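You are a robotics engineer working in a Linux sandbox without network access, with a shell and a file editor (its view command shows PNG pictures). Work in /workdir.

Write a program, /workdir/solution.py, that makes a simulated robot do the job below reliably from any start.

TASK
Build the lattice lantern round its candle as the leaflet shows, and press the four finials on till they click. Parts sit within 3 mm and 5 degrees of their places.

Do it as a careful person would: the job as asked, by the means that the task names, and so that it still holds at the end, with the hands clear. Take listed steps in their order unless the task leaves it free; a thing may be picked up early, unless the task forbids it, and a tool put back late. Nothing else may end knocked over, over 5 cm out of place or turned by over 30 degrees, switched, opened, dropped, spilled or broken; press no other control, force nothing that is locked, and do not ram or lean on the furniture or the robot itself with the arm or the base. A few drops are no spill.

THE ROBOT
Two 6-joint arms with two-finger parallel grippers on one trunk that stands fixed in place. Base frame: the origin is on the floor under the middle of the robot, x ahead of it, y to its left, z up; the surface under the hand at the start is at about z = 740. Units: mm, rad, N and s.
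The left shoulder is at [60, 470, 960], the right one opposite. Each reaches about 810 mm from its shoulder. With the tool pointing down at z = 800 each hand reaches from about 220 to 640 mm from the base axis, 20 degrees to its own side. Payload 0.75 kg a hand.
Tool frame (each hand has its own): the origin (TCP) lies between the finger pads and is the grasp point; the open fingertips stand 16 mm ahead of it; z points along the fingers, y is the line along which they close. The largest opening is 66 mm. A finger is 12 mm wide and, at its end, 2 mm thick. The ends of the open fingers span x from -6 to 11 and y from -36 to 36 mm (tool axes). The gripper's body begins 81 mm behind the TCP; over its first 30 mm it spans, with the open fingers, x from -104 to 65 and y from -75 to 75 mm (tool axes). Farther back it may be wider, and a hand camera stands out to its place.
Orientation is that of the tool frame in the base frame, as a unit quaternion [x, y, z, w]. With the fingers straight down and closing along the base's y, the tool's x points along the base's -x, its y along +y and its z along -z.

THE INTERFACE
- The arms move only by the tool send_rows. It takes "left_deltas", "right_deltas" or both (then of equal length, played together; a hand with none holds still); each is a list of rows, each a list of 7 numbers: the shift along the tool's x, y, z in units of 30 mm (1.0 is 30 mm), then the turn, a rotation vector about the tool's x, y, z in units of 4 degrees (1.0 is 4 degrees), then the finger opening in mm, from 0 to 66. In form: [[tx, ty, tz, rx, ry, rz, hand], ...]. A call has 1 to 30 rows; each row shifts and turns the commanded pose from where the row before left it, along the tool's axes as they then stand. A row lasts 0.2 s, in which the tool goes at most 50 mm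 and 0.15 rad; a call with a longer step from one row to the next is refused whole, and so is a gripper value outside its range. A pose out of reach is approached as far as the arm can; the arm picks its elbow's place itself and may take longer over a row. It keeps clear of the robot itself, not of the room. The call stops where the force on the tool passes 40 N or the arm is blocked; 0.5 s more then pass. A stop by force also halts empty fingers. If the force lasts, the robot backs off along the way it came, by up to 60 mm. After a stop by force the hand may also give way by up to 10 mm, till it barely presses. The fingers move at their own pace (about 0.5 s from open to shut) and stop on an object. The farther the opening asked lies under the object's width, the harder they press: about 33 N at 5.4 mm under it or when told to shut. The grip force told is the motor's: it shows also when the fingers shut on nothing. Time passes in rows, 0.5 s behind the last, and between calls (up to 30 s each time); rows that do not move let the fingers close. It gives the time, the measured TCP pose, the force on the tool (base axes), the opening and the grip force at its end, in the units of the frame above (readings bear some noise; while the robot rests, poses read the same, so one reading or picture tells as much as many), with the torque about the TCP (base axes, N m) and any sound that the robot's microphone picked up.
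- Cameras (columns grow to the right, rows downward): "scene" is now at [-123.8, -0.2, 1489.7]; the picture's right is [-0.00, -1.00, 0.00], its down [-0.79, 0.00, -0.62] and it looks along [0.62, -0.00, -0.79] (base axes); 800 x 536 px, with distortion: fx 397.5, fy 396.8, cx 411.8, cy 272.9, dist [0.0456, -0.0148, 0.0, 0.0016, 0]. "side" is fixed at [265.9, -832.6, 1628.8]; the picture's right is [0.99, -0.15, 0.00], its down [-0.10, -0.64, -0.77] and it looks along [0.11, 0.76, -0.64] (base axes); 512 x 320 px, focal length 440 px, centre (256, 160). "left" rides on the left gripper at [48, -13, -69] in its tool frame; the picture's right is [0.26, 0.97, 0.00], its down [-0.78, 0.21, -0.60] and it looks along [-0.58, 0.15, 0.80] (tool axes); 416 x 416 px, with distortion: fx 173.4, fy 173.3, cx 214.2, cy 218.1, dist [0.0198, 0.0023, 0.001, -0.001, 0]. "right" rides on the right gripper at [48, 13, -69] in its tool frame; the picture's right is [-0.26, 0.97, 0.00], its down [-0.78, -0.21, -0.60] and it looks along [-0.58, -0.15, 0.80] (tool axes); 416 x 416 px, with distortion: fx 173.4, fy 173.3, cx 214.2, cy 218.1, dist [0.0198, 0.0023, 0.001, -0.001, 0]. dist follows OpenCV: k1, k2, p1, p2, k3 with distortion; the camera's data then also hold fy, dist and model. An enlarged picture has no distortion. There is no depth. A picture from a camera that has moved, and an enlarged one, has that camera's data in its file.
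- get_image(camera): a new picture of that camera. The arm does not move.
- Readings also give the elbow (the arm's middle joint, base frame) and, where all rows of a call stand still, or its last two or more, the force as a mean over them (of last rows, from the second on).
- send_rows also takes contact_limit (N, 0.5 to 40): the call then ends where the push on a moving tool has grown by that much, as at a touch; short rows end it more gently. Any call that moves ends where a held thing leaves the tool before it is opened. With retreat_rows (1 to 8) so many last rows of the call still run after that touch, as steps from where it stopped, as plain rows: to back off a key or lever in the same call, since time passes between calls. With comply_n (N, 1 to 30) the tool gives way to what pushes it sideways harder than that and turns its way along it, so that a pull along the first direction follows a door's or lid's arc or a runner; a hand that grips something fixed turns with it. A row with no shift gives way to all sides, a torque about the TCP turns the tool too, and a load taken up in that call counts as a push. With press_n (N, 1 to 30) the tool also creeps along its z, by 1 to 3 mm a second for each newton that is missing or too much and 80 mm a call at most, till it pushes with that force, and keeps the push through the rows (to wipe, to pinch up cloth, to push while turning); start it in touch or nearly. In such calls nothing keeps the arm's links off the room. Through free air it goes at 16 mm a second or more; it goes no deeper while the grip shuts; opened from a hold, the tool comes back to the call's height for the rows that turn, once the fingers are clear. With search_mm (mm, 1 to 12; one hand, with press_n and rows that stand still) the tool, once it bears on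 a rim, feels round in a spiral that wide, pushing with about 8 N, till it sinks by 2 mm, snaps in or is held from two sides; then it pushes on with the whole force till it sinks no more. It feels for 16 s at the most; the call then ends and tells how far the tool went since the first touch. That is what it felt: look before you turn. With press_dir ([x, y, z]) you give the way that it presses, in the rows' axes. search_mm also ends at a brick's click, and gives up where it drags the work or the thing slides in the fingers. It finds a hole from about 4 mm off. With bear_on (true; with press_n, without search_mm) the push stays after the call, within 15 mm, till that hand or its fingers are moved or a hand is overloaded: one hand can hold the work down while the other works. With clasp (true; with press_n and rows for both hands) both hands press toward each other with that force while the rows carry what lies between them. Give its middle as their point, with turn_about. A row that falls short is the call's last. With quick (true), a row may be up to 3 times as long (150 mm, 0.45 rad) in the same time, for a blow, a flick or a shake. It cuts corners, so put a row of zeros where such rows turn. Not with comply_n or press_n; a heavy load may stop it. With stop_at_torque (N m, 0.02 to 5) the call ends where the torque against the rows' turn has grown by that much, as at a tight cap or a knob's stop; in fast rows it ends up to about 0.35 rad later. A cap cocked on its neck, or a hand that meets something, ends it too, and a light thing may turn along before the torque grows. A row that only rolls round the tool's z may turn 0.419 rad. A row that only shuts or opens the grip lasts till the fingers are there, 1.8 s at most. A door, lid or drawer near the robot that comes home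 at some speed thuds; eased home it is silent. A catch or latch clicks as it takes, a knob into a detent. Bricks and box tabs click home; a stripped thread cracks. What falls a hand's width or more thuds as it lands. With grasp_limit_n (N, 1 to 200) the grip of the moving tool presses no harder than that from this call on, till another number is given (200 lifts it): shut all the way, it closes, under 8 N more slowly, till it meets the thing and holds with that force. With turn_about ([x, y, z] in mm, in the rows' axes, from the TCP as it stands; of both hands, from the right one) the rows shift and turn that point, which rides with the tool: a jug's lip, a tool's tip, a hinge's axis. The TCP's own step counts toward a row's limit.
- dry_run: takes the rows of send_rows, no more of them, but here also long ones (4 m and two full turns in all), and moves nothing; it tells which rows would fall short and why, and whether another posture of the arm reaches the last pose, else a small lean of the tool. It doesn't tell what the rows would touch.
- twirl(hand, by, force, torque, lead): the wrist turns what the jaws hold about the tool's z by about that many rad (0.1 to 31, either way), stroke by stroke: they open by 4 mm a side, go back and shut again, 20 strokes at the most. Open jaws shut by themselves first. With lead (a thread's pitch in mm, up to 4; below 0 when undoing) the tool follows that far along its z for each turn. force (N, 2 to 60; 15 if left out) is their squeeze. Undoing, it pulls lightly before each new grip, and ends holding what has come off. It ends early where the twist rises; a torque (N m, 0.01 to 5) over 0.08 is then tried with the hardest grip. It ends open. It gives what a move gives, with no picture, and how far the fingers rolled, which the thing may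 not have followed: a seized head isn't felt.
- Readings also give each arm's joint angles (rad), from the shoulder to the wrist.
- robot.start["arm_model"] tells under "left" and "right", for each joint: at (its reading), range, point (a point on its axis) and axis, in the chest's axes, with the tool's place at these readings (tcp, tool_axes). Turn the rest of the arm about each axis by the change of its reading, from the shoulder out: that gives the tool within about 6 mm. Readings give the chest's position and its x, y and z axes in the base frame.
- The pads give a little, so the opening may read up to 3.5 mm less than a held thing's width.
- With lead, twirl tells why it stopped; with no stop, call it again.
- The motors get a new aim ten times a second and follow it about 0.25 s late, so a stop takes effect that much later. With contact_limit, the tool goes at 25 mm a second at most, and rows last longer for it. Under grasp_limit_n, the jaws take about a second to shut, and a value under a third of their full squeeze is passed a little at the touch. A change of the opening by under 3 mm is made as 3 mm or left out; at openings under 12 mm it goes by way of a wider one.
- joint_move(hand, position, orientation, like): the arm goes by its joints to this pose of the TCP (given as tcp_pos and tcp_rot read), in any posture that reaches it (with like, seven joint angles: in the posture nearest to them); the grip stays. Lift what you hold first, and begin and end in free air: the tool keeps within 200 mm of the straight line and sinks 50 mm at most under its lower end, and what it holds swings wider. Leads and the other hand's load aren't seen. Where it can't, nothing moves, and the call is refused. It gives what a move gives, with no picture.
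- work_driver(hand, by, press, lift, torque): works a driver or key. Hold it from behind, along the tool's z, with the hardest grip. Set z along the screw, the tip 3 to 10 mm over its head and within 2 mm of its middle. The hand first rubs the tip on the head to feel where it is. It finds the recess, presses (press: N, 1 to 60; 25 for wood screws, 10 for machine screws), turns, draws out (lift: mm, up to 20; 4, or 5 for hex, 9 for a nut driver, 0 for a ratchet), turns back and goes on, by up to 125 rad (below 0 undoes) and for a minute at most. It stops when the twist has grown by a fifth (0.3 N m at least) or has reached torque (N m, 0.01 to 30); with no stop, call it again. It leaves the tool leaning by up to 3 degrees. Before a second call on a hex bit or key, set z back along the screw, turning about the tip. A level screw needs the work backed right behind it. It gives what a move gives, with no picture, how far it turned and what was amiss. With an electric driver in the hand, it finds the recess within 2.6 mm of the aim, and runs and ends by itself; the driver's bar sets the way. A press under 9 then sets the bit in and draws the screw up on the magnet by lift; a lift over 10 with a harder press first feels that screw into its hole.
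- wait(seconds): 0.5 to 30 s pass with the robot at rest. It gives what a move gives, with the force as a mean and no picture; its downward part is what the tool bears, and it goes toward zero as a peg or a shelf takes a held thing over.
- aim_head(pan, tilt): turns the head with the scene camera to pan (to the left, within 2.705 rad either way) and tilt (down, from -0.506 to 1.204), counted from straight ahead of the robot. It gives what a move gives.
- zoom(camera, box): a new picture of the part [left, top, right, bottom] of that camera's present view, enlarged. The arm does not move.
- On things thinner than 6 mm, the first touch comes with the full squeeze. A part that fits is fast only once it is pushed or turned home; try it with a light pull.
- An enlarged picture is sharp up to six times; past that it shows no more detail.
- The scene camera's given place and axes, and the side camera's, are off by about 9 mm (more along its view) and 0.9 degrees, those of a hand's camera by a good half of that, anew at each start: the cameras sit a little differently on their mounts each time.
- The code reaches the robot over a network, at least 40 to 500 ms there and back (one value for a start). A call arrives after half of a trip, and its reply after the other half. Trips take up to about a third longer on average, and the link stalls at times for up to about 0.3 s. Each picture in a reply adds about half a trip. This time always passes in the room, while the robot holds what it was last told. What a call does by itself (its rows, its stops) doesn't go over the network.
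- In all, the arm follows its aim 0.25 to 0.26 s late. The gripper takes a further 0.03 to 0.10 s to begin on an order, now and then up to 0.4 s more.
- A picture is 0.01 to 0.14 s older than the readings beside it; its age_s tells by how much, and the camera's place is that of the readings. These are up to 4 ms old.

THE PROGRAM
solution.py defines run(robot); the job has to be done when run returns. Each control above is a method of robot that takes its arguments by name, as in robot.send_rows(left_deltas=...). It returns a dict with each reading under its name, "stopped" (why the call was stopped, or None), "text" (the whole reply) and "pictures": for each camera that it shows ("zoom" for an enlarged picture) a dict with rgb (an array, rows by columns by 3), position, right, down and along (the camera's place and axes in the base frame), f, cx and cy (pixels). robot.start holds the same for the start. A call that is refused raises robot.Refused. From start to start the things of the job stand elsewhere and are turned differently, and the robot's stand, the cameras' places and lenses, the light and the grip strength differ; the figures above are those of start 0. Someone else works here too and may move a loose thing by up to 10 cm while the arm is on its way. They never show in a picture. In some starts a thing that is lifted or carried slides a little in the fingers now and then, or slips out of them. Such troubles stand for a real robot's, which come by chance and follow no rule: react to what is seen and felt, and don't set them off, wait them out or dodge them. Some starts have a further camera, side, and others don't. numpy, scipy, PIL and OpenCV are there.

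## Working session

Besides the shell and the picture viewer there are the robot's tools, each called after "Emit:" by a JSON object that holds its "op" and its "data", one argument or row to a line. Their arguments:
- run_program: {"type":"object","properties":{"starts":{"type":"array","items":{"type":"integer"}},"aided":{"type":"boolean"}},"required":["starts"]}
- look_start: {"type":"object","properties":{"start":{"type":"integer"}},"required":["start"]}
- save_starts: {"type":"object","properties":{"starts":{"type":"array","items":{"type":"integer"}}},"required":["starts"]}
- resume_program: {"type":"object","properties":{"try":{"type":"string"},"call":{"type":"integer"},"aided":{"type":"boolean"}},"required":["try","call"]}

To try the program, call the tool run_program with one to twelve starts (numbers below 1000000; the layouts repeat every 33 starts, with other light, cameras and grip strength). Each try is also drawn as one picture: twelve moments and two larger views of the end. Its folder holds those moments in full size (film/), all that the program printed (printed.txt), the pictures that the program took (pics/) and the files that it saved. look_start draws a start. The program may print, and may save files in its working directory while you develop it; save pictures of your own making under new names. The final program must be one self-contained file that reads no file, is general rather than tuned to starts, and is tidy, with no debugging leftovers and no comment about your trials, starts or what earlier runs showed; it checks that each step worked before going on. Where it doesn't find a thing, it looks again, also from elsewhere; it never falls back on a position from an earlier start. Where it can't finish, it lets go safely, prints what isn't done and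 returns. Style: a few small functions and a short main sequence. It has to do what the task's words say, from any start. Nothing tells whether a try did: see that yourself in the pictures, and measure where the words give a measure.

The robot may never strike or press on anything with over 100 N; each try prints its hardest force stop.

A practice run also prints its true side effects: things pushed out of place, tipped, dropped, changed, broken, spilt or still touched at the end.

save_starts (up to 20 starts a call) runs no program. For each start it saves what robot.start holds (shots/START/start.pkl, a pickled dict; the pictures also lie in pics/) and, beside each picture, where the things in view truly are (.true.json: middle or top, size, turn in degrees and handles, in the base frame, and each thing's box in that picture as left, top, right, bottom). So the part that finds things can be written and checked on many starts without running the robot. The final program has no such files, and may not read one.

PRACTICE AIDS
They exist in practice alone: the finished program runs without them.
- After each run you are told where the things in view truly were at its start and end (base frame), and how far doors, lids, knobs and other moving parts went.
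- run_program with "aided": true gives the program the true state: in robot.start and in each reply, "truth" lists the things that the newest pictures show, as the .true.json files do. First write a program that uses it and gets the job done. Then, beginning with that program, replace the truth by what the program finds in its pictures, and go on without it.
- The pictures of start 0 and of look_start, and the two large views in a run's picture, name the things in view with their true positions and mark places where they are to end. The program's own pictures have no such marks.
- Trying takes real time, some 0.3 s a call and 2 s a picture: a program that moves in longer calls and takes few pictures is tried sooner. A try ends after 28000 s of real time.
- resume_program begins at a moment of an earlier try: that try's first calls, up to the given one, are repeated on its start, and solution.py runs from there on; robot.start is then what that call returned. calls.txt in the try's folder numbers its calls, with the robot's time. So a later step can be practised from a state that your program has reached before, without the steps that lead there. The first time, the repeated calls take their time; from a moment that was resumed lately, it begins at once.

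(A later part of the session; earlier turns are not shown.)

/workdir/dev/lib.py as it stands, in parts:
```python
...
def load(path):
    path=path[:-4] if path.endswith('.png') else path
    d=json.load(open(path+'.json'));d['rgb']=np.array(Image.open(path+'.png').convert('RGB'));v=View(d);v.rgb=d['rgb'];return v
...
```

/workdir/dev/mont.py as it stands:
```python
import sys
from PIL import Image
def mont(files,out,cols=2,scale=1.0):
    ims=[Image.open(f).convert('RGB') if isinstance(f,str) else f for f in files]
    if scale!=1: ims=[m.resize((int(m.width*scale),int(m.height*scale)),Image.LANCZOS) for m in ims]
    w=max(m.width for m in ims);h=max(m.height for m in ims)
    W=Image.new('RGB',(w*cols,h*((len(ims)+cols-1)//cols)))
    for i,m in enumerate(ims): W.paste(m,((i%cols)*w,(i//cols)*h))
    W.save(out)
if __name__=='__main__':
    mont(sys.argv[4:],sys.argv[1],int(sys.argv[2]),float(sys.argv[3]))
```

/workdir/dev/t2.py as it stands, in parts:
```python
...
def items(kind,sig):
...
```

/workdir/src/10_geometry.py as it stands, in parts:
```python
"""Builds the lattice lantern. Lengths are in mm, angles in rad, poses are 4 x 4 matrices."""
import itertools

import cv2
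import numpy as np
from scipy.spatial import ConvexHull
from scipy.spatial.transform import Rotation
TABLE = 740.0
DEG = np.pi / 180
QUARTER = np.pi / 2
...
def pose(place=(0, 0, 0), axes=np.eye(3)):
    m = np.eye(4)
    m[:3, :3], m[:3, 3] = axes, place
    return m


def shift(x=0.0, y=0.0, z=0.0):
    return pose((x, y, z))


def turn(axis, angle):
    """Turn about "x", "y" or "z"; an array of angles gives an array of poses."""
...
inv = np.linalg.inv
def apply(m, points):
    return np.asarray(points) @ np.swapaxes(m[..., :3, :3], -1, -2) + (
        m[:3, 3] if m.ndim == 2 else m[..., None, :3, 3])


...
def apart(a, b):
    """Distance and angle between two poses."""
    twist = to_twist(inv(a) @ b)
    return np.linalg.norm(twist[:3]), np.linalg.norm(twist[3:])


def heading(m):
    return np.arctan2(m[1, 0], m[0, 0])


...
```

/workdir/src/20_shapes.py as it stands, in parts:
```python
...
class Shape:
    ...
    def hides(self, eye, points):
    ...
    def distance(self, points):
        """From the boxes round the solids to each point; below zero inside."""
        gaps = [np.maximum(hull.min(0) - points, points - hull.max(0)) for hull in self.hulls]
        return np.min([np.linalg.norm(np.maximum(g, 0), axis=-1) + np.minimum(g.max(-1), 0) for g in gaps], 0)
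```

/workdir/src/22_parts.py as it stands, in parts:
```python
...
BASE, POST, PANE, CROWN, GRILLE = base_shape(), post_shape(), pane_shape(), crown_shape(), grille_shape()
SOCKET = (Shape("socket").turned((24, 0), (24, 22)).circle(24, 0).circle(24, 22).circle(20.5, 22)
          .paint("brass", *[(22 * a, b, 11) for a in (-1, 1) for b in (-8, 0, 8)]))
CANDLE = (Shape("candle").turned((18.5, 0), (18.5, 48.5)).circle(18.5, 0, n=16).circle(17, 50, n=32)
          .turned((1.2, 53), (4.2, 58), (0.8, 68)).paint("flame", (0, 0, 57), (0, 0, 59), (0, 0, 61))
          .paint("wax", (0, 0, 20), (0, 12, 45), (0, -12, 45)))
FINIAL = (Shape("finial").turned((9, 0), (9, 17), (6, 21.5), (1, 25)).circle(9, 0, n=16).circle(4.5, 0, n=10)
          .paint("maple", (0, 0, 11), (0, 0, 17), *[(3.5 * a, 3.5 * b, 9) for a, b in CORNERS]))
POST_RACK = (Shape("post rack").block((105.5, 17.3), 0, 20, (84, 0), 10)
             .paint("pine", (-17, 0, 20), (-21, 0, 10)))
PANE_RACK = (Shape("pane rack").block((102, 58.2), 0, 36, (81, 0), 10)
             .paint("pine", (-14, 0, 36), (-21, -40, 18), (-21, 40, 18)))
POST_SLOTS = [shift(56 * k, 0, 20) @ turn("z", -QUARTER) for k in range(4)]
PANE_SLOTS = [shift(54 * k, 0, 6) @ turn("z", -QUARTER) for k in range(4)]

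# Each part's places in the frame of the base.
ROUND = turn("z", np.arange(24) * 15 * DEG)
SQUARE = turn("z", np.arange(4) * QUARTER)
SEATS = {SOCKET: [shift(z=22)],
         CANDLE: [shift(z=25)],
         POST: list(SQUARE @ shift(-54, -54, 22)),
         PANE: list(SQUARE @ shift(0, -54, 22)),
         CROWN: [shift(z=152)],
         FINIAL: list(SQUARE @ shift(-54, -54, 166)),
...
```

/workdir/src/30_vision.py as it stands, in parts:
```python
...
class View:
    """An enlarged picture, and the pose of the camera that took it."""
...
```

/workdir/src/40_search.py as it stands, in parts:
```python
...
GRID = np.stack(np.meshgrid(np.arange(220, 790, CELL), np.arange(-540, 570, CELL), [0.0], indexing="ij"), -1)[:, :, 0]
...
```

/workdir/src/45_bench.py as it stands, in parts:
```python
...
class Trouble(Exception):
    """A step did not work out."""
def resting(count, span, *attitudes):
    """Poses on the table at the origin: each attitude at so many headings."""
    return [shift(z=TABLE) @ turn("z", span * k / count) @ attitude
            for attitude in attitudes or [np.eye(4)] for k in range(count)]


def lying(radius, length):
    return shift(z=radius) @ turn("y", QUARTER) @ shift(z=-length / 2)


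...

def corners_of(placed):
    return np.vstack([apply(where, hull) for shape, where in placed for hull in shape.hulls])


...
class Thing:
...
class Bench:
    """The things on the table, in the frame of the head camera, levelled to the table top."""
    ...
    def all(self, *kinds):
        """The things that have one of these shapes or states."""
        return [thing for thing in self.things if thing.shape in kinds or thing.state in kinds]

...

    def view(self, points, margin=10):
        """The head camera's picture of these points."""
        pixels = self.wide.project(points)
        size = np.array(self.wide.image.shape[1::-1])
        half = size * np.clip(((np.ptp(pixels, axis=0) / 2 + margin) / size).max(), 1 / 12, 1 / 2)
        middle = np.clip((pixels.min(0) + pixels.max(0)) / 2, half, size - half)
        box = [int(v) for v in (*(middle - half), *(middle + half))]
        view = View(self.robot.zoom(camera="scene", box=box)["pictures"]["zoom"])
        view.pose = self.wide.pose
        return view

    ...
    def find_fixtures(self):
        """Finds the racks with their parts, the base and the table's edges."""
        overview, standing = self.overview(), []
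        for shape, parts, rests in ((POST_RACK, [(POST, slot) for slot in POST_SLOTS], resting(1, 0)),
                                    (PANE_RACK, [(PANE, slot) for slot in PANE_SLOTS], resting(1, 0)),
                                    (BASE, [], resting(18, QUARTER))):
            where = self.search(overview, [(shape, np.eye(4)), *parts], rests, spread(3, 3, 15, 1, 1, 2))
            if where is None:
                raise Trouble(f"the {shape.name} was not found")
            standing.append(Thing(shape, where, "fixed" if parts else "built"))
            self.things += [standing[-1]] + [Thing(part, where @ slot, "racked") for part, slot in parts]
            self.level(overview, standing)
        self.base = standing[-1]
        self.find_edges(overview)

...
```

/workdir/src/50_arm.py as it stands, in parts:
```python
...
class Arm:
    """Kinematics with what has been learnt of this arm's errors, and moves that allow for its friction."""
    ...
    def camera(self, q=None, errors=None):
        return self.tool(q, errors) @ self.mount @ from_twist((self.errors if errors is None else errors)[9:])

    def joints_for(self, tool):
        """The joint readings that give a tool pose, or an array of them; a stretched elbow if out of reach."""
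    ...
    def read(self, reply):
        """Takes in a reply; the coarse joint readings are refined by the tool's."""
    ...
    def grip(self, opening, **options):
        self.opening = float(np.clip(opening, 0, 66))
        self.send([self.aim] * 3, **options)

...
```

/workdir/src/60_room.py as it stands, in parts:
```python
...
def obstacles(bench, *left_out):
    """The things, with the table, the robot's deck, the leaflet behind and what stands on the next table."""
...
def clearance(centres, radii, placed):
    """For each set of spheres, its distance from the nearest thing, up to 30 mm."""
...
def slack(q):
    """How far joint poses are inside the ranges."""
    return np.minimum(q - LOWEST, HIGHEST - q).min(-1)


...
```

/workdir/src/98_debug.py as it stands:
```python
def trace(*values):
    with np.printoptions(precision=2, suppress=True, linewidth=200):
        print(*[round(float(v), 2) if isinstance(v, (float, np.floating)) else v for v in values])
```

View /workdir/start0/pics/000_scene.png

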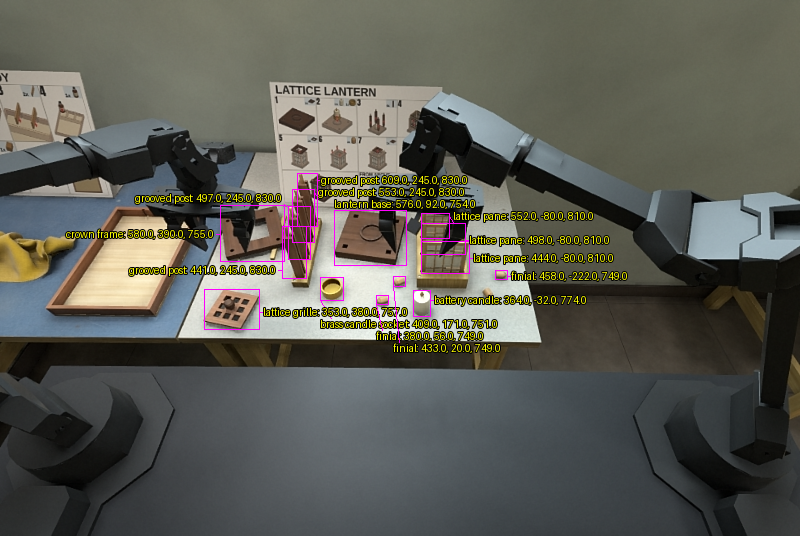

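View /workdir/start0/pics/000_side.png

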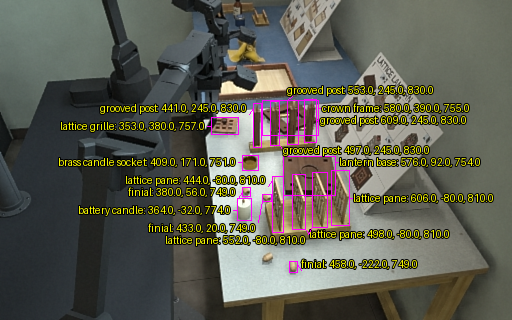

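```bash
cd /workdir/dev; cat > t11.py <<'E'
from lib import *
for s in range(33):
    things={}
    for cam in ('scene','side','left','right'):
        f=f'/workdir/shots/{s}/pics/000_{cam}.true.json'
        if os.path.exists(f):
            for t in json.load(open(f))['things']: things[(t['name'],tuple(t['centre']))]=t
    T=list(things.values())
    P=sorted([t['centre'] for t in T if t['name']=='grooved post']);x0,y0=P[0][:2]
    g=lambda n:' '.join(f"({t['centre'][0]:.0f},{t['centre'][1]:.0f}"+(f",{t['yaw']:.0f}" if n in('finial','lantern base') else '')+")" for t in T if t['name']==n)
    print(s,f'R{x0:.0f},{y0:.0f}','B',g('lantern base'),'S',g('brass candle socket'),'C',g('battery candle'),'Cr',g('crown frame'),'G',g('lattice grille'),'F',g('finial'))
E
python t11.py; ls /workdir/pics /workdir/runs/003_start0/pics /workdir/runs/004_start0/pics | head -60
```

```text
0 R441,245 B (576,92,-99) S (409,171) C (364,-32) Cr (580,390) G (353,380) F (458,-222,-135) (380,56,72) (433,20,81)
1 R391,145 B (519,15,96) S (375,61) C (309,-65) Cr (527,335) G (342,255) F (570,-286,-154) (328,-179,16) (421,-340,66)
2 R391,145 B (528,21,-68) S (373,16) C (451,-321) Cr (520,329) G (310,324) F (324,-296,96) (300,-57,14) (584,-315,-62)
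3 R441,95 B (589,-38,168) S (369,0) C (356,165) Cr (512,290) G (363,281) F (537,-343,-138) (609,-306,76) (386,-235,-89)
4 R441,95 B (558,-60,0) S (444,174) C (356,-364) Cr (615,245) G (359,270) F (379,-236,-12) (323,-104,108) (405,-84,-55)
5 R391,245 B (517,107,-11) S (320,-164) C (314,212) Cr (586,401) G (335,334) F (275,61,178) (561,-203,133) (374,102,136)
6 R391,145 B (510,3,-143) S (311,48) C (404,-293) Cr (583,307) G (371,242) F (660,-291,32) (609,-336,121) (372,-38,-14)
7 R391,245 B (464,102,96) S (298,25) C (425,334) Cr (550,424) G (355,470) F (617,-79,-142) (311,-59,-99) (512,-174,52)
8 R391,195 B (527,55,-34) S (280,123) C (308,-228) Cr (504,301) G (327,340) F (285,-1,-143) (649,-258,-143) (385,-268,155)
9 R441,95 B (558,-72,95) S (445,210) C (333,-202) Cr (591,279) G (361,-27) F (668,-91,14) (443,-18,-19) (409,-121,-64)
10 R441,95 B (596,-31,90) S (416,-333) C (353,133) Cr (582,206) G (356,222) F (409,-13,-98) (368,-220,105) (461,-69,45)
11 R391,145 B (543,8,-70) S (356,65) C (405,-39) Cr (507,306) G (337,224) F (591,-328,-72) (279,-207,-9) (593,-245,-110)
12 R391,195 B (457,47,87) S (290,249) C (471,-267) Cr (531,306) G (346,385) F (580,27,108) (279,-100,139) (619,-269,-42)
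13 R391,45 B (557,-69,-173) S (414,-120) C (282,-308) Cr (555,160) G (324,160) F (330,-156,151) (617,-276,35) (336,-196,-63)
14 R391,45 B (534,-98,94) S (391,-40) C (316,-410) Cr (557,229) G (377,162) F (516,-397,-110) (411,-444,-2) (315,-296,-156)
15 R441,145 B (553,-3,156) S (367,-125) C (367,124) Cr (620,253) G (373,255) F (416,-281,144) (413,-330,-32) (492,-294,94)
16 R391,45 B (538,-85,-76) S (293,-125) C (290,-265) Cr (560,225) G (316,53) F (467,-440,109) (354,-378,-39) (404,-113,-24)
17 R391,145 B (556,-3,88) S (421,-28) C (293,125) Cr (548,277) G (355,296) F (453,-301,138) (636,-263,-54) (449,-255,-5)
18 R391,145 B (526,0,-111) S (335,-26) C (399,-299) Cr (539,302) G (364,266) F (351,-91,-157) (291,-91,63) (327,-185,165)
19 R441,95 B (577,-49,-108) S (355,-134) C (374,66) Cr (571,272) G (394,215) F (527,-313,155) (708,-337,-2) (419,6,3)
20 R391,245 B (489,103,-1) S (317,211) C (287,48) Cr (619,421) G (346,412) F (354,-72,-79) (628,-234,-114) (290,-163,-99)
21 R441,95 B (551,-43,172) S (388,21) C (397,-308) Cr (532,233) G (374,239) F (676,-328,82) (407,-213,74) (422,-103,-105)
22 R391,145 B (533,-15,-33) S (282,-141) C (331,-38) Cr (557,300) G (299,348) F (328,-273,38) (627,-161,141) (455,-326,12)
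23 R391,145 B (540,-15,-88) S (300,-43) C (327,87) Cr (526,282) G (358,278) F (539,-274,-160) (381,-73,172) (450,-358,114)
24 R391,245 B (563,142,-89) S (409,60) C (428,144) Cr (622,386) G (383,368) F (467,-200,142) (664,-227,12) (284,-209,66)
25 R391,145 B (522,-5,-99) S (386,4) C (291,-170) Cr (478,267) G (321,280) F (320,-14,-31) (506,-314,-145) (621,-338,160)
26 R441,95 B (551,-31,91) S (345,-227) C (400,22) Cr (637,247) G (416,218) F (576,-326,-168) (636,-306,55) (432,-136,121)
27 R391,145 B (481,-7,102) S (317,210) C (288,107) Cr (574,253) G (420,274) F (475,-312,-118) (644,-216,-25) (298,-203,46)
28 R391,145 B (512,10,75) S (357,-42) C (333,47) Cr (545,303) G (365,293) F (284,-120,90) (588,-286,-9) (401,-279,-154)
29 R391,95 B (482,-34,6) S (314,-249) C (617,7) Cr (463,223) G (326,-31) F (371,-126,146) (308,-164,5) (307,-354,144)
30 R391,145 B (527,16,-180) S (393,-14) C (304,-311) Cr (501,251) G (295,64) F (630,-85,150) (326,-52,167) (618,-182,-134)
31 R391,45 B (520,-65,88) S (306,-228) C (372,-140) Cr (499,212) G (339,190) F (511,-424,103) (309,-365,-140) (383,-414,166)
32 R391,145 B (542,-10,-100) S (345,230) C (332,77) Cr (636,300) G (358,346) F (618,-168,48) (683,-258,131) (383,-312,-15)
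/workdir/pics:
a.png
b.png

/workdir/runs/003_start0/pics:
000_left.json
000_left.png
000_right.json
000_right.png
000_scene.json
000_scene.png
000_side.json
000_side.png
004_scene.json
004_scene.png
005_zoom.json
005_zoom.png
006_zoom.json
006_zoom.png
007_zoom.json
007_zoom.png
008_zoom.json
008_zoom.png
009_zoom.json
009_zoom.png
010_zoom.json
010_zoom.png
011_zoom.json
011_zoom.png
012_zoom.json
012_zoom.png
013_zoom.json
013_zoom.png
014_zoom.json
014_zoom.png
015_zoom.json
015_zoom.png
016_zoom.json
016_zoom.png

/workdir/runs/004_start0/pics:
000_left.json
000_left.png
000_right.json
000_right.png
000_scene.json
000_scene.png
000_side.json
000_side.png
067_right.json
067_right.png
068_zoom.json
068_zoom.png
069_zoom.json
069_zoom.png
070_zoom.json
070_zoom.png
072_right.json
072_right.png
073_zoom.json
```

```bash
cd /workdir/dev; python mont.py /workdir/pics/a.png 4 0.45 /workdir/runs/003_start0/pics/0{04,05,06,07,08,09,10,11,12,13,14,15}_*.png
```

```text
(no output)
```

View /workdir/pics/a.png

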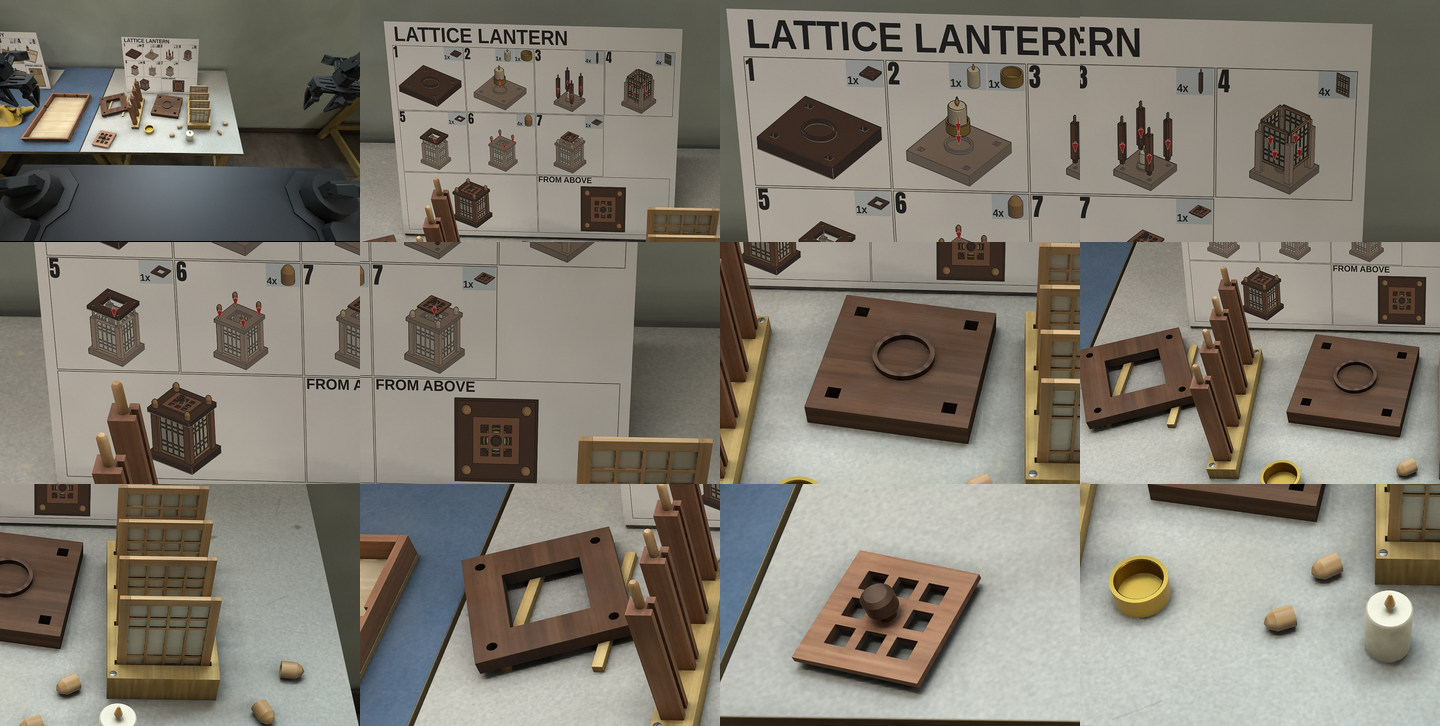

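```bash
cd /workdir; grep -v "settle" runs/011_start45/printed.txt | cut -c1-190 | head -60; cat dev/x1.py | head -40; ls -la runs/011_start45/ runs/011_start45/pics | head -20; tail -3 runs/011_start45/calls.txt | cut -c1-200
```

```text
search post rack [368.29 180.4  757.86] 0.74 0.96
search pane rack [ 372.09 -144.63  739.14] 0.76 0.93
search base [435.11  32.1  739.64] 0.9 0.89
search crown [510.74 292.58 746.01] 0.92 0.95
search grille [324.48 371.22 739.67] 0.87 0.99
search socket [267.46 234.46 739.78] 0.69 0.73
search candle [ 448.43 -281.99  740.05] 0.64 0.93
search finial [ 584.36 -282.75  748.81] 0.65 0.85
search finial [567.86   6.09 749.11] 0.82 0.96
search finial [ 268.5  -115.16  749.2 ] 0.72 0.89
search finial [ 543.28 -224.76  749.09] 0.76 0.96
[ 220. -351.] [672.09 414.  ]
calib [ 0.59  0.46  1.25  0.05  1.48 -0.49] 0.62 [25.47 10.93 -0.68  3.15  1.41  3.59] [18.74 16.06 18.3   3.46  2.33  2.77]
calib [ 1.34  0.9   0.81 -0.78  1.14 -2.13] 0.74 [-7.25  7.59 -0.41  0.27  1.5   0.14] [5.98 8.68 3.06 0.83 1.03 0.98]
calib [ 0.17  0.12  2.04  0.72  0.85 -2.5 ] 0.63 [ 0.56 -3.67 -1.87 -0.01 -0.38 -0.35] [3.1  2.78 2.85 0.39 0.41 0.44]
calib [-0.01  0.1   2.42  1.41  0.89  0.23] 0.71 [-0.79  0.14  0.61  0.12  0.32  0.02] [1.46 1.16 1.05 0.34 0.34 0.28]
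calib [-0.03  0.71  1.38  0.9   1.53  1.37] 0.66 [-0.61 -1.49 -1.11 -0.06  0.13 -0.02] [1.16 1.11 1.01 0.28 0.27 0.27]
calib [ 1.18  0.72  1.17 -0.62  1.57  2.08] 0.73 [-0.27 -0.49  0.88 -0.07 -0.13 -0.27] [0.98 1.08 1.15 0.26 0.27 0.27]
calib [ 1.4   0.7   1.29 -0.79  1.32  2.08] 0.69 [ 0.41 -0.26  0.16 -0.06  0.1  -0.18] [0.94 0.92 0.9  0.26 0.26 0.26]
errors [-0.56 -0.25  0.14  1.77 -0.83  0.2  -2.74 -1.26 -0.13  0.71 -0.58  0.9  -0.84 -0.16 -0.31] [0.03 0.06 0.06 0.03 0.04 0.24 0.07 0.05 0.09 0.16 0.12 0.16 0.12 0.58 0.77]
   residual [ 0.3  -0.16  0.38 -0.   -0.02 -0.1 ]
   residual [-1.12  0.02 -0.81 -0.05  0.15  0.13]
   residual [ 0.24 -0.65  0.34 -0.09  0.04 -0.14]
   residual [ 0.01 -0.39  0.05 -0.05 -0.03 -0.04]
   residual [ 0.04  0.29  0.52  0.02 -0.05 -0.02]
   residual [ 0.31  0.68 -0.37  0.07  0.1   0.13]
   residual [-0.27  0.25 -0.11  0.05 -0.08  0.13]
creep [-0.35 -0.9   0.91  1.7  -0.23  0.13]
step (2, 0, 0)
step (0, 1, 0)
step (-1, -1, 0)
step (0, 0, -10)
step (0, 0, -4)
step (0, 0, -4)
creep [-0.5  -0.31 -0.33  1.76 -0.18 -0.89]
step (2, 0, 0)
step (0, 1, 0)
step (-1, -1, 0)
step (0, 0, -10)
step (0, 0, -4)
step (0, 0, -4)
calib [ 0.32  0.55  1.26  0.49  1.49 -0.36] 0.51 [-1.84  9.83 35.32 -0.71 -0.9  -3.23] [19.43 15.82 17.81  3.39  2.28  2.89]
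calib [ 1.37  0.64  1.51 -0.88  1.37  2.47] 0.3 [ 8.02 -4.7   3.38 -0.34 -0.24  0.48] [7.21 4.86 6.78 1.28 1.23 1.52]
calib [ 1.2   0.89  0.82 -0.64  1.72  2.63] 0.66 [19.8  10.74 -2.52 -0.94  0.49  1.97] [7.6  5.72 5.06 1.33 1.14 1.27]
calib [ 1.31  0.21  2.15 -1.14  0.98  0.14] 0.6 [-5.66 -3.44 -3.76 -0.8  -0.7  -0.34] [4.49 5.06 1.61 0.64 0.36 0.31]
calib [ 1.13  0.05  2.19 -0.88  0.67  2.35] 0.56 [ 3.59 -0.27 -0.98  0.57  0.32  0.1 ] [1.69 1.18 1.11 0.34 0.29 0.27]
calib [ 0.53 -0.    2.07  0.4   0.57  2.75] 0.67 [ 0.45  0.53 -1.95  0.1  -0.41 -0.04] [1.06 1.2  1.04 0.32 0.27 0.27]
calib [ 0.46 -0.04  2.18  0.7   0.54  1.7 ] 0.63 [ 1.02 -0.39 -1.45  0.04 -0.34 -0.28] [0.98 0.92 0.9  0.26 0.27 0.26]
calib [ 0.28 -0.03  2.4   1.2   0.53 -1.5 ] 0.56 [ 2.   -0.41  0.07  0.57 -0.17  0.14] [0.98 0.98 0.9  0.28 0.28 0.27]
errors [-0.47  0.06 -0.14  2.01  0.68  0.33 -1.82 -1.97  0.27  0.24  0.12 -2.46 -0.63 -0.28 -0.15] [0.04 0.06 0.06 0.03 0.04 0.24 0.07 0.06 0.09 0.18 0.13 0.17 0.13 0.58 0.77]
   residual [ 8.24  3.31 -4.57  0.62 -1.38 -0.57]
   residual [-0.75 -0.85  0.33  0.2   0.11  0.16]
   residual [-0.22  0.21 -0.01 -0.03  0.06  0.11]
   residual [ 1.21  1.05 -1.25 -0.01 -0.46 -0.12]
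   residual [ 0.28 -0.54  0.9  -0.    0.09 -0.01]
   residual [-0.48 -0.02  1.19 -0.04  0.09  0.2 ]
   residual [-1.02  0.24 -0.34 -0.31  0.09 -0.09]
creep [ 0.78 -0.07  0.08 -0.53 -0.   -0.08]
step (2, 0, 0)
step (0, 1, 0)


def run(robot):
    arms = [Arm(robot, side) for side in ("left", "right")]
    for arm in arms:
        clear_the_view(arm)
    bench = Bench(robot)
    bench.find_fixtures()
    bench.survey()
    trace(bench.low, bench.high)
    for arm in arms:
        calibrate(arm, bench)
        for k in range(2):
            goal = shift(400, -150*arm.sign, 1000-30*k) @ turn("z", arm.sign*0.8) @ turn("y", np.pi - 0.3*k)
            travel(arm, goal, obstacles(bench))
            arm.settle(goal)
            q = arm.q; arm.read(robot.wait(seconds=5)); trace("creep", (arm.q-q)*1e3)
            for d in ((2,0,0),(0,1,0),(-1,-1,0),(0,0,-10),(0,0,-4),(0,0,-4)):
                goal = shift(*d) @ goal
                trace("step", d); arm.line(goal, 5); arm.settle(goal)
        travel(arm, parked(arm), obstacles(bench))
runs/011_start45/:
total 1216
drwxr-xr-x  4 agent agent    4096 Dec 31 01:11 .
drwxr-xr-x 24 agent agent    4096 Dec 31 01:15 ..
-rw-r--r--  1 agent agent    4661 Jan  1  1970 calls.txt
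drwxr-xr-x  2 agent agent    4096 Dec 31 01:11 film
-rw-r--r--  1 agent agent 1143895 Jan  1  1970 film.png
drwxr-xr-x  2 agent agent    4096 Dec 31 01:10 pics
-rw-r--r--  1 agent agent   16441 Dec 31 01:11 printed.txt
-rw-r--r--  1 agent agent   45436 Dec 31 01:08 solution.py

runs/011_start45/pics:
total 14440
drwxr-xr-x 2 agent agent   4096 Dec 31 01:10 .
drwxr-xr-x 4 agent agent   4096 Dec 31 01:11 ..
-rw-r--r-- 1 agent agent    272 Jan  1  1970 000_left.json
-rw-r--r-- 1 agent agent 286177 Jan  1  1970 000_left.png
-rw-r--r-- 1 agent agent    273 Jan  1  1970 000_right.json
-rw-r--r-- 1 agent agent 254248 Jan  1  1970 000_right.png
-rw-r--r-- 1 agent agent    270 Jan  1  1970 000_scene.json
224 468.2 s send_rows
225 469.9 s send_rows
226 475.2 s send_rows
```

```bash
cd /workdir; cat > src/65_plan.py <<'E'


# ---------------------------------------------------------------- choosing hand, grip and place

def pinches(spots, yaws, tilts, beyond=5.0):
    """Tool poses in a part's frame whose fingertips reach so far beyond a spot on it."""
    return np.array([yaw @ pose(spot) @ turn("y", np.pi - tilt * DEG) @ shift(z=beyond - 16)
                     for yaw in yaws for spot in spots for tilt in tilts])


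class Handling:
    """How a part is held: the turns that leave it the same, its grips, its width between the fingers,
    their room to either side, and how deep it goes into its place."""

    def __init__(self, twins, grips, width, room, depth, best_tilt=10):
        self.twins, self.grips, self.width, self.opening, self.depth = twins, grips, width, width + 2 * room, depth
        self.costs = ((np.arccos(-grips[:, 2, 2]) / DEG - best_tilt) / 45) ** 2


HANDLING = {
    BASE: Handling(SQUARE, np.vstack([pinches([(0, 0, 22.7 + 5 * np.sin(tilt * DEG))], ROUND[:6], [tilt], 0)
                                      for tilt in range(0, 61, 10)]), 58, 4, 0),
    SOCKET: Handling(ROUND, pinches([(0, 0, 15)], ROUND[:1], range(0, 61, 10)), 48, 8, 6),
    CANDLE: Handling(ROUND, pinches([(0, 0, 37)], ROUND[:1], range(0, 71, 10)), 37, 9, 19),
    POST: Handling(SQUARE[:1], pinches([(0, 0, 112)], SQUARE, range(0, 61, 5)), 20, 7, 15),
    PANE: Handling(SQUARE[::2], pinches([(x, 0, 124) for x in (-24, -12, 0, 12, 24)], SQUARE[:1], range(0, 71, 7)),
                   5, 7, 130),
    CROWN: Handling(SQUARE, pinches([(x, y, 8) for x in (-15, 0, 15) for y in (-53, 53)], SQUARE[:1],
                                    range(0, 51, 10), 4.0), 34, 8, 25),
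    GRILLE: Handling(SQUARE, pinches([(0, 0, 28)], ROUND[:6], range(0, 61, 10)), 20, 8, 6),
    FINIAL: Handling(ROUND, pinches([(0, 0, 10)], ROUND[:1], range(20, 151, 10), 3.5), 18, 6, 11, 50)}
STAND_OFF = 40.0
LIFT = 42.0
REGRASP = 3.0  # the cost of putting a part down and taking it anew


def grip_costs(arms, shape, where, rise, *groups):
    """For each arm, twin and grip on a part at this pose: what it costs to get there, to back off and
    to rise from there, and then what each group of obstacles adds."""
    how = HANDLING[shape]
    tools = where @ how.twins[:, None] @ how.grips
    tools = np.array([tools, tools @ shift(z=-15), tools @ shift(z=-STAND_OFF),
                      shift(z=min(rise, 20)) @ tools, shift(z=rise) @ tools])
    costs = np.zeros((1 + len(groups), len(arms), *tools.shape[1:3]))
    for k, arm in enumerate(arms):
        q = arm.joints_for(tools)
        spare = slack(q).min(0)
        able = (spare > 0) & (np.ptp(q, axis=0).max(-1) < 1.0)
        costs[0, k] = np.where(able, 12 * np.maximum(0.35 - spare, 0) ** 2 + how.costs / 2, np.inf)
        if groups and able.any():
            spheres = arm.spheres(q[:, able], how.opening)
            for cost, placed in zip(costs[1:, k], groups):
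                gap = clearance(*spheres, placed).min(0)
                cost[able] = np.where(gap > 1.5, (np.maximum(9 - gap, 0) / 7) ** 2, np.inf)
    return costs


def transfer_cost(taking, putting):
    """The least cost of a move between two places with these grip costs, with a regrasp if that pays."""
    return min((taking.min(1) + putting.min(1)).min(), taking.min() + putting.min() + REGRASP)


class Move:
    """The cheapest way to take a thing and to put it at a goal with one grip."""

    def __init__(self, arms, thing, goal, taking, putting):
        how, costs = HANDLING[thing.shape], taking.min(1) + putting.min(1)
        a, g = np.unravel_index(costs.argmin(), costs.shape)
        first, last = how.twins[taking[a, :, g].argmin()], how.twins[putting[a, :, g].argmin()]
        self.arm, self.thing, self.cost = arms[a], thing, costs[a, g]
        self.grip, self.goal = first @ how.grips[g], goal @ last @ inv(first)


def spare_places(bench, thing, keep_free):
    """Where a thing can be put down: in its rack, or on the bare table near the robot."""
    others = bench.placed(thing)
    if thing.shape in RACKS:
        rack, slots = RACKS[thing.shape]
        slots = [slot for slot in bench.all(rack)[0].pose @ np.array(slots)
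                 if not any(shape is thing.shape and apart(slot, where)[0] < 20 for shape, where in others)]
        return [slot @ twist for slot in slots for twist in (SQUARE if thing.shape is POST else SQUARE[:1])]
    radius = np.linalg.norm(corners_of([(thing.shape, np.eye(4))])[:, :2], axis=1).max()
    cells = GRID[::5, ::5].reshape(-1, 3) + [0, 0, TABLE]
    cells = cells[((cells[:, :2] > bench.low + radius + 20) & (cells[:, :2] < bench.high - radius - 20)).all(1)]
    gaps = np.min([shape.distance(apply(inv(where), cells + [0, 0, 8])) for shape, where in others + keep_free], 0)
    reach = np.hypot(cells[:, 0] - 60, abs(cells[:, 1]) - 470)
    merit = np.where((gaps > radius + 12) & bench.shows(cells, thing),
                     np.minimum(gaps - radius, 55) - abs(reach - 420) / 6, -np.inf)
    places = []
    while merit.max() > -np.inf and len(places) < 6:
        places.append(shift(*cells[merit.argmax(), :2]))
        merit[np.linalg.norm(cells - cells[merit.argmax()], axis=1) < 70] = -np.inf
    return [place @ rest for place in places for rest in PUT_DOWN[thing.shape]]


def detour(bench, arms, thing, putting, keep_free=()):
    """The move to a spare place from which the thing is best taken for a place with these grip costs."""
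    others = obstacles(bench, thing)
    taking = grip_costs(arms, thing.shape, thing.pose, LIFT, others).sum(0)
    options = []
    for place in spare_places(bench, thing, list(keep_free)):
        there = grip_costs(arms, thing.shape, place, LIFT, others).sum(0)
        move = Move(arms, thing, place, taking, there)
        options.append((move.cost + transfer_cost(there, putting), move))
    cost, move = min(options, key=lambda option: option[0], default=(np.inf, None))
    if cost == np.inf:
        raise Trouble(f"no hand can move the {thing.shape.name}")
    return move


def next_move(bench, arms, shape):
    """The first move of the cheapest order in which the parts of a shape can be brought to their seats."""
    parts = [thing for thing in bench.all(shape) if thing.state != "built"]
    places, count = [part.pose for part in parts] + bench.free_seats(shape), len(parts)
    groups = [obstacles(bench, *parts)] + [[(shape, place)] for place in places]
    costs = [grip_costs(arms, shape, place, LIFT if k < count else HANDLING[shape].depth + 12, *groups)
             for k, place in enumerate(places)]

    def among(k, filled):
        return costs[k][[0, 1] + [2 + i for i in filled - {k}]].sum(0)

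    @functools.lru_cache(None)
    def cheapest(filled):
        orders = [(min(transfer_cost(among(i, filled), among(j, filled - {i})), 50 + len(filled & set(range(count))))
                   + cheapest(filled - {i} | {j})[0], i, j)
                  for i in filled if i < count for j in range(count, len(places)) if j not in filled]
        return min(orders, default=(0,))

    filled = frozenset(range(count))
    total, i, j = cheapest(filled)
    taking, putting = among(i, filled), among(j, filled - {i})
    move = Move(arms, parts[i], places[j], taking, putting)
    trace("plan", shape.name, total, i, j - count, move.cost, transfer_cost(taking, putting))
    if move.cost > transfer_cost(taking, putting) + 1e-6 or move.cost == np.inf:
        return detour(bench, arms, parts[i], putting)
    return move


def slide_path(start, goal):
    angle, way = heading(goal @ inv(start)), goal[:3, 3] - start[:3, 3]
    return [pose(start[:3, 3] + share * way) @ turn("z", share * angle) @ pose(axes=start[:3, :3])
            for share in np.linspace(0, 1, 12)]


def in_the_way(path, things, margin):
    """The things that the base would come near on this path."""
    back = inv(np.array(path))
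    return [thing for thing in things
            if BASE.distance(apply(back, apply(thing.pose, thing.shape.points)) * [1, 1, 0] + [0, 0, 9]).min() < margin]


def choose_site(bench, arms):
    """The move that brings the base to where posts and panes are best put in, between the racks."""
    start, racks = bench.base.pose, bench.all(POST_RACK, PANE_RACK)
    middle = np.mean([rack.pose[1, 3] for rack in racks]) + 20
    takings = {shape: [grip_costs(arms, shape, thing.pose, LIFT)[0] for thing in bench.all(shape)] for shape in RACKS}
    others = obstacles(bench, bench.base, "loose")
    taking, options = grip_costs(arms, BASE, start, 5, others).sum(0), []
    for x, y, angle in itertools.product((95, 115, 135), range(-40, 41, 20), np.arange(-30, 46, 15) * DEG):
        angle = (angle - heading(start) + QUARTER / 2) % QUARTER - QUARTER / 2
        site = pose((bench.low[0] + x, middle + y, start[2, 3]), turn("z", angle)[:3, :3] @ start[:3, :3])
        path = slide_path(start, site)
        if in_the_way(path, racks, 2) or in_the_way([site], racks, 8):
            continue
        total = 0.7 * len(in_the_way(path, bench.all("loose"), 10))
        for shape in RACKS:
            puttings = [grip_costs(arms, shape, site @ seat, HANDLING[shape].depth + 12)[0] for seat in SEATS[shape]]
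            costs = np.array([[min(transfer_cost(a, b), 50) for b in puttings] for a in takings[shape]])
            total += costs[linear_sum_assignment(costs)].sum()
        options.append((total, site))
    for total, site in sorted(options, key=lambda option: option[0]):
        both = taking + grip_costs(arms, BASE, site, 5, others).sum(0)
        if both.min() < np.inf:
            trace("site", total, site[:2, 3], heading(site) / DEG % 90, both.min())
            return Move(arms, bench.base, site, both, both)
    raise Trouble("the base cannot be brought within reach")
E
python - <<'E'
import re
p='/workdir/src/10_geometry.py';s=open(p).read()
s=s.replace("import itertools\n","import functools\nimport itertools\n").replace("from scipy.spatial import ConvexHull","from scipy.optimize import linear_sum_assignment\nfrom scipy.spatial import ConvexHull")
open(p,'w').write(s)
p='/workdir/src/22_parts.py';s=open(p).read()
s=s.replace('''POST_SLOTS = [shift(56 * k, 0, 20) @ turn("z", -QUARTER) for k in range(4)]
PANE_SLOTS = [shift(54 * k, 0, 6) @ turn("z", -QUARTER) for k in range(4)]
''','''RACKS = {POST: (POST_RACK, [shift(56 * k, 0, 20) @ turn("z", -QUARTER) for k in range(4)]),
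         PANE: (PANE_RACK, [shift(54 * k, 0, 6) @ turn("z", -QUARTER) for k in range(4)])}
''')
open(p,'w').write(s)
p='/workdir/src/45_bench.py';s=open(p).read()
s=s.replace('''        for shape, parts, rests in ((POST_RACK, [(POST, slot) for slot in POST_SLOTS], resting(1, 0)),
                                    (PANE_RACK, [(PANE, slot) for slot in PANE_SLOTS], resting(1, 0)),
                                    (BASE, [], resting(18, QUARTER))):
''','''        racks = [(rack, [(part, slot) for slot in slots], resting(1, 0)) for part, (rack, slots) in RACKS.items()]
        for shape, parts, rests in [*racks, (BASE, [], resting(18, QUARTER))]:
''')
s=s.replace('''

def corners_of(placed):''','''PUT_DOWN = {GRILLE: resting(1, 0), SOCKET: resting(1, 0), CANDLE: resting(1, 0), CROWN: resting(3, QUARTER),
            FINIAL: resting(1, 0) + resting(8, 4 * QUARTER, lying(9, 25))}


def corners_of(placed):''')
s=s.replace('''    def view(self, points, margin=10):''','''    def free_seats(self, shape):
        built = [thing.pose for thing in self.all(shape) if thing.state == "built"]
        return [seat for seat in self.base.pose @ np.array(SEATS[shape])
                if all(apart(seat, where)[0] > 20 for where in built)]

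    def shows(self, points, *left_out):
        """Which of these points no thing hides from the head camera."""
        return ~np.any([shape.hides(apply(inv(where), self.wide.pose[:3, 3]), apply(inv(where), points))
                        for shape, where in self.placed(*left_out)], 0)

    def view(self, points, margin=10):''')
open(p,'w').write(s)
E
cd dev; cat > t12.py <<'E'
from lib import *
import lib
class R: start=pickle.load(open('../shots/12/start.pkl','rb'))
arms=[Arm(R,'left'),Arm(R,'right')]
def all_truth(s):
    things={}
    for cam in ('scene','side','left','right'):
        f=f'/workdir/shots/{s}/pics/000_{cam}.true.json'
        if os.path.exists(f):
            for t in json.load(open(f))['things']: things[(t['name'],tuple(t['centre']))]=t
    return list(things.values())
def true_bench(s):
    T=all_truth(s);b=Bench.__new__(Bench);b.things=[];b.wide=View(R.start['pictures']['scene'])
    x0,y0=sorted([t['centre'] for t in T if t['name']=='grooved post'])[0][:2]
    for part,at in((POST,shift(x0,y0,740)),(PANE,shift(x0+3,y0-325,740))):
        b.things+=[Thing(RACKS[part][0],at,'fixed')]+[Thing(part,at@m,'racked') for m in RACKS[part][1]]
    for t in T:
        sh={'lantern base':BASE,'brass candle socket':SOCKET,'battery candle':CANDLE,'crown frame':CROWN,'lattice grille':GRILLE,'finial':FINIAL}.get(t['name'])
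        if sh is None: continue
        m=shift(*t['centre'][:2],740)@turn('z',t['yaw']*DEG)
        if sh is CROWN: m=m@shift(z=8)
        if sh is FINIAL: m=m@lying(9,25)
        b.things.append(Thing(sh,m,'built' if sh is BASE else 'loose'))
    b.base=b.all(BASE)[0];b.low=np.array([x0-145,y0-560]);b.high=np.array([x0+300,y0+260])
    return b
def tilt(m): return round(np.arccos(-m[2,2])/DEG)
if __name__=='__main__':
  lib.trace=lambda *a:None
  for s in map(int,sys.argv[1:]):
    b=true_bench(s);t0=time.time();out=[]
    try:
        mv=choose_site(b,arms);path=slide_path(b.base.pose,mv.goal)
        out.append(f'site {mv.goal[0,3]-b.low[0]:.0f},{mv.goal[1,3]-b.all(POST_RACK)[0].pose[1,3]:.0f},{(heading(mv.goal)/DEG+35)%90-35:.0f} {mv.arm.side[0]}{tilt(mv.grip)} c{mv.cost:.1f}')
        for th in in_the_way(path,b.all('loose'),10):
            put=grip_costs(arms,th.shape,mv.goal@SEATS[th.shape][0],20).sum(0)
            d=detour(b,arms,th,put,[(BASE,p) for p in path]);th.pose=d.goal;out.append('x'+th.shape.name[:3])
        b.base.pose=mv.goal
        for sh in SEATS:
            o=sh.name[:3]+':'
            for k in range(12):
                if not [t for t in b.all(sh) if t.state!='built']: break
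                m=next_move(b,arms,sh);seat=any(apart(m.goal,x)[0]<1 for x in b.free_seats(sh))
                m.thing.pose=m.goal
                if seat: m.thing.state='built'
                o+=f" {'' if seat else '*'}{m.arm.side[0]}{tilt(m.grip)}"+(f'({m.cost:.0f})' if m.cost>2.5 else '')
            out.append(o)
    except Trouble as e: out.append('FAIL '+o+str(e))
    print(s,' | '.join(out),f'{time.time()-t0:.0f}s',flush=True)
E
export OMP_NUM_THREADS=1 OPENBLAS_NUM_THREADS=1; (python t12.py $(seq 0 16) > o1.txt 2>&1 &  python t12.py $(seq 17 32) > o2.txt 2>&1; wait); cat o1.txt o2.txt
```

```text
0 site 95,-142,0 l30 c0.8 | xsoc | xfin | soc: l0 | can: l20 | pos: l10 l10 l10 l15 | pan: l35 r56(3) r49 r35 | cro: l10 | FAIL fin: r70 l50no hand can move the finial 10s
1 site 95,-142,15 l30 c0.8 | xsoc | xcan | soc: l0 | can: r10 | pos: l20 l10 l10 l20 | pan: r35 r7 r7 r35 | cro: l10 | FAIL fin: r60 r70no hand can move the finial 9s
2 site 115,-122,15 l30 c1.4 | xsoc | soc: l0 | can: r10 | pos: l20 l10 l10 l20 | pan: r42 r14 r42 r14 | cro: l10 | FAIL fin: r50 *r90 r50no hand can move the finial 12s
3 site 95,-122,0 r40 c3.2 | xsoc | soc: r10 | can: l20 | pos: l10 l15 l45 *l40 *l10 *l10 *l10 *l10 *l10 *l10 *l10 *l10 | pan: r28 r7 r42 r7 | cro: l10 | fin: r70 *r100 r50 r70 | gri: l20 10s
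4 site 95,-102,0 r30 c0.8 | xfin | soc: l10 | can: r10 | pos: l10 l15 l35 *l40 l30 | pan: r35 r14 r49 r14 | cro: l10 | fin: r70 *r130(5) r50 r70 | gri: l20 11s
5 site 135,-182,0 l20 c0.1 | FAIL gri: l20no hand can move the finial 4s
6 site 95,-142,15 r30 c0.8 | xsoc | xfin | soc: l0 | can: r10 | pos: l20 l10 l10 l20 | pan: r35 r7 r7 r35 | cro: l10 | fin: *r110(3) r50 r60 r70 | gri: l10 13s
7 site 95,-182,0 l10 c0.0 | xsoc | soc: l0 | can: l10 | pos: l10 l10 l10 l10 | pan: r21 r28 l42 r42 | cro: l10 | FAIL fin: r80 r80no hand can move the finial 8s
8 site 115,-182,0 l20 c0.4 | xfin | soc: l10 | can: r10 | pos: l10 l25 l10 l10 | pan: l42 r35 r14 r14 | cro: l10 | fin: l50 r60 r50 | gri: l10 8s
9 site 95,-122,0 r30 c0.6 | xgri | xfin | xfin | soc: l20 | can: r10 | pos: l10 l15 l45 *l40 *l10 *l10 *l10 *l10 *l10 *l10 *l10 *l10 | pan: r28 r7 r42 r7 | cro: l10 | FAIL fin:no hand can move the finial 15s
10 site 95,-122,0 r40 c2.7 | xfin | xfin | soc: r10 | can: l20 | pos: l10 l15 l45 *l40 *l10 *l10 *l10 *l10 *l10 *l10 *l10 *l10 | pan: r28 r7 r42 r7 | cro: l10 | fin: r50 *r90 r50 r80 | gri: l20 17s
11 site 95,-142,15 r40 c1.9 | xsoc | xcan | soc: l0 | can: r10 | pos: l20 l10 l10 l20 | pan: r7 r7 r35 r35 | cro: l10 | FAIL fin: *r110(3) r50 r60no hand can move the finial 13s
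12 site 95,-182,15 l20 c0.1 | soc: l10 | can: r10 | pos: l20 l10 l10 l10 | pan: r35 r7 r7 r35 | cro: l10 | fin: *r110(3) l50 r50 *r110(3) r50 | gri: l10 14s
13 site 95,-102,0 r30 c0.8 | xsoc | soc: r0 | can: r10 | pos: r35 r20 l30 l40 | pan: r7 r7 r21 r14 | cro: l10 | FAIL fin: r60no hand can move the finial 9s
14 site 95,-162,0 r20 c0.3 | xsoc | soc: r0 | can: r10 | pos: r35 r25 l30 l40 | pan: r7 r7 r7 r7 | cro: l30 | FAIL fin: r50 r50no hand can move the finial 8s
15 site 95,-122,15 r30 c1.8 | soc: r20 | can: l10 | pos: l20 l10 l40 l30 | pan: r49 r42 r21 r21 | cro: l10 | fin: r50 r50 r60 | gri: l10 4s
16 site 95,-162,0 r20 c0.4 | xsoc | xfin | soc: r10 | can: r10 | pos: r35 r25 l30 l40 | pan: r7 r7 r7 r7 | cro: l20 | fin: r60 r50 r50 | gri: r20 8s
17 site 95,-142,15 l30 c2.3 | xsoc | soc: r10 | can: l10 | pos: l20 l10 l10 l20 | pan: r35 r7 r7 r35 | cro: l10 | FAIL fin: r70no hand can move the finial 8s
18 site 95,-122,15 l30 c1.0 | xsoc | soc: r10 | can: r10 | pos: l15 l10 l10 l20 | pan: r14 r14 r42 r42 | cro: l10 | FAIL fin: r80(3)no hand can move the finial 8s
19 site 95,-162,-15 r40 c2.1 | xsoc | xfin | soc: r10 | can: l20 | pos: l10 *l15 r45 l40 l45 | pan: r7 r7 r14 r42 | cro: l20 | FAIL fin: *r110(4) r50 l50no hand can move the finial 13s
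20 site 95,-182,0 l10 c0.0 | xcan | soc: l0 | can: l10 | pos: l10 l10 l10 l10 | pan: r28 l42 r21 r42 | cro: l10 | FAIL fin: r50 r50no hand can move the finial 7s
21 site 95,-122,0 r30 c1.4 | xsoc | xfin | soc: l20 | can: r10 | pos: l10 l15 l45 *l40 *l10 *l10 *l10 *l10 *l10 *l10 *l10 *l10 | pan: r28 r7 r42 r7 | cro: l10 | FAIL fin: r50no hand can move the finial 12s
22 site 95,-142,15 r30 c0.8 | xcan | soc: r10 | can: r10 | pos: l20 l10 l10 l20 | pan: r7 r7 r35 r35 | cro: l10 | FAIL fin: r60 r70no hand can move the finial 8s
23 site 95,-162,15 l40 c1.7 | xsoc | xfin | soc: r10 | can: l10 | pos: l25 l15 l10 l20 | pan: r7 r7 r28 r28 | cro: l10 | FAIL fin: r60 r70no hand can move the finial 11s
24 site 95,-182,0 l20 c0.2 | xsoc | xcan | soc: l0 | can: l10 | pos: l10 l10 l10 l10 | pan: r21 r28 l42 r42 | cro: l10 | fin: r60 *r110(4) r50 r50 | gri: l10 9s
25 site 95,-142,15 l30 c1.0 | xsoc | xfin | soc: l0 | can: r10 | pos: l20 l10 l10 l20 | pan: r7 r7 r35 r35 | cro: l10 | fin: r50 r70 r60 | gri: l10 9s
26 site 95,-122,0 r30 c1.4 | xcan | soc: r10 | can: r10 | pos: l10 l15 l45 *l40 *l10 *l10 *l10 *l10 *l10 *l10 *l10 *l10 | pan: r28 r7 r42 r7 | cro: l20 | FAIL fin: *r110(4) r50no hand can move the finial 14s
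27 site 95,-142,15 r20 c0.6 | soc: l0 | can: l10 | pos: l20 l10 l10 l20 | pan: r35 r7 r7 r35 | cro: l10 | fin: r50 *r110(4) r50 r60 | gri: l10 10s
28 site 95,-142,15 l30 c0.7 | xsoc | xcan | soc: r10 | can: l10 | pos: l20 l10 l10 l20 | pan: r35 r7 r7 r35 | cro: l10 | FAIL fin: *r120(5) r50 *r110(3) r50no hand can move the finial 19s
29 site 95,-102,0 r20 c0.2 | xgri | soc: r10 | FAIL can:no hand can move the candle 2s
30 site 95,-142,15 l30 c0.8 | xsoc | xgri | xfin | soc: r10 | can: r10 | pos: l20 l10 l10 l20 | pan: r35 r7 r7 r35 | cro: l10 | FAIL fin: r50 r70no hand can move the finial 13s
31 site 95,-162,0 r30 c0.7 | xcan | soc: r0 | can: r10 | pos: r35 r25 l30 l40 | pan: r7 r7 r7 r7 | cro: l30 | fin: r60 *r90 r50 r80(3) | gri: l30 10s
32 site 95,-142,15 l40 c1.7 | xcan | soc: l0 | can: l10 | pos: l20 l10 l10 l20 | pan: r7 r7 r35 r35 | cro: l10 | FAIL fin: r50no hand can move the finial 8s
```

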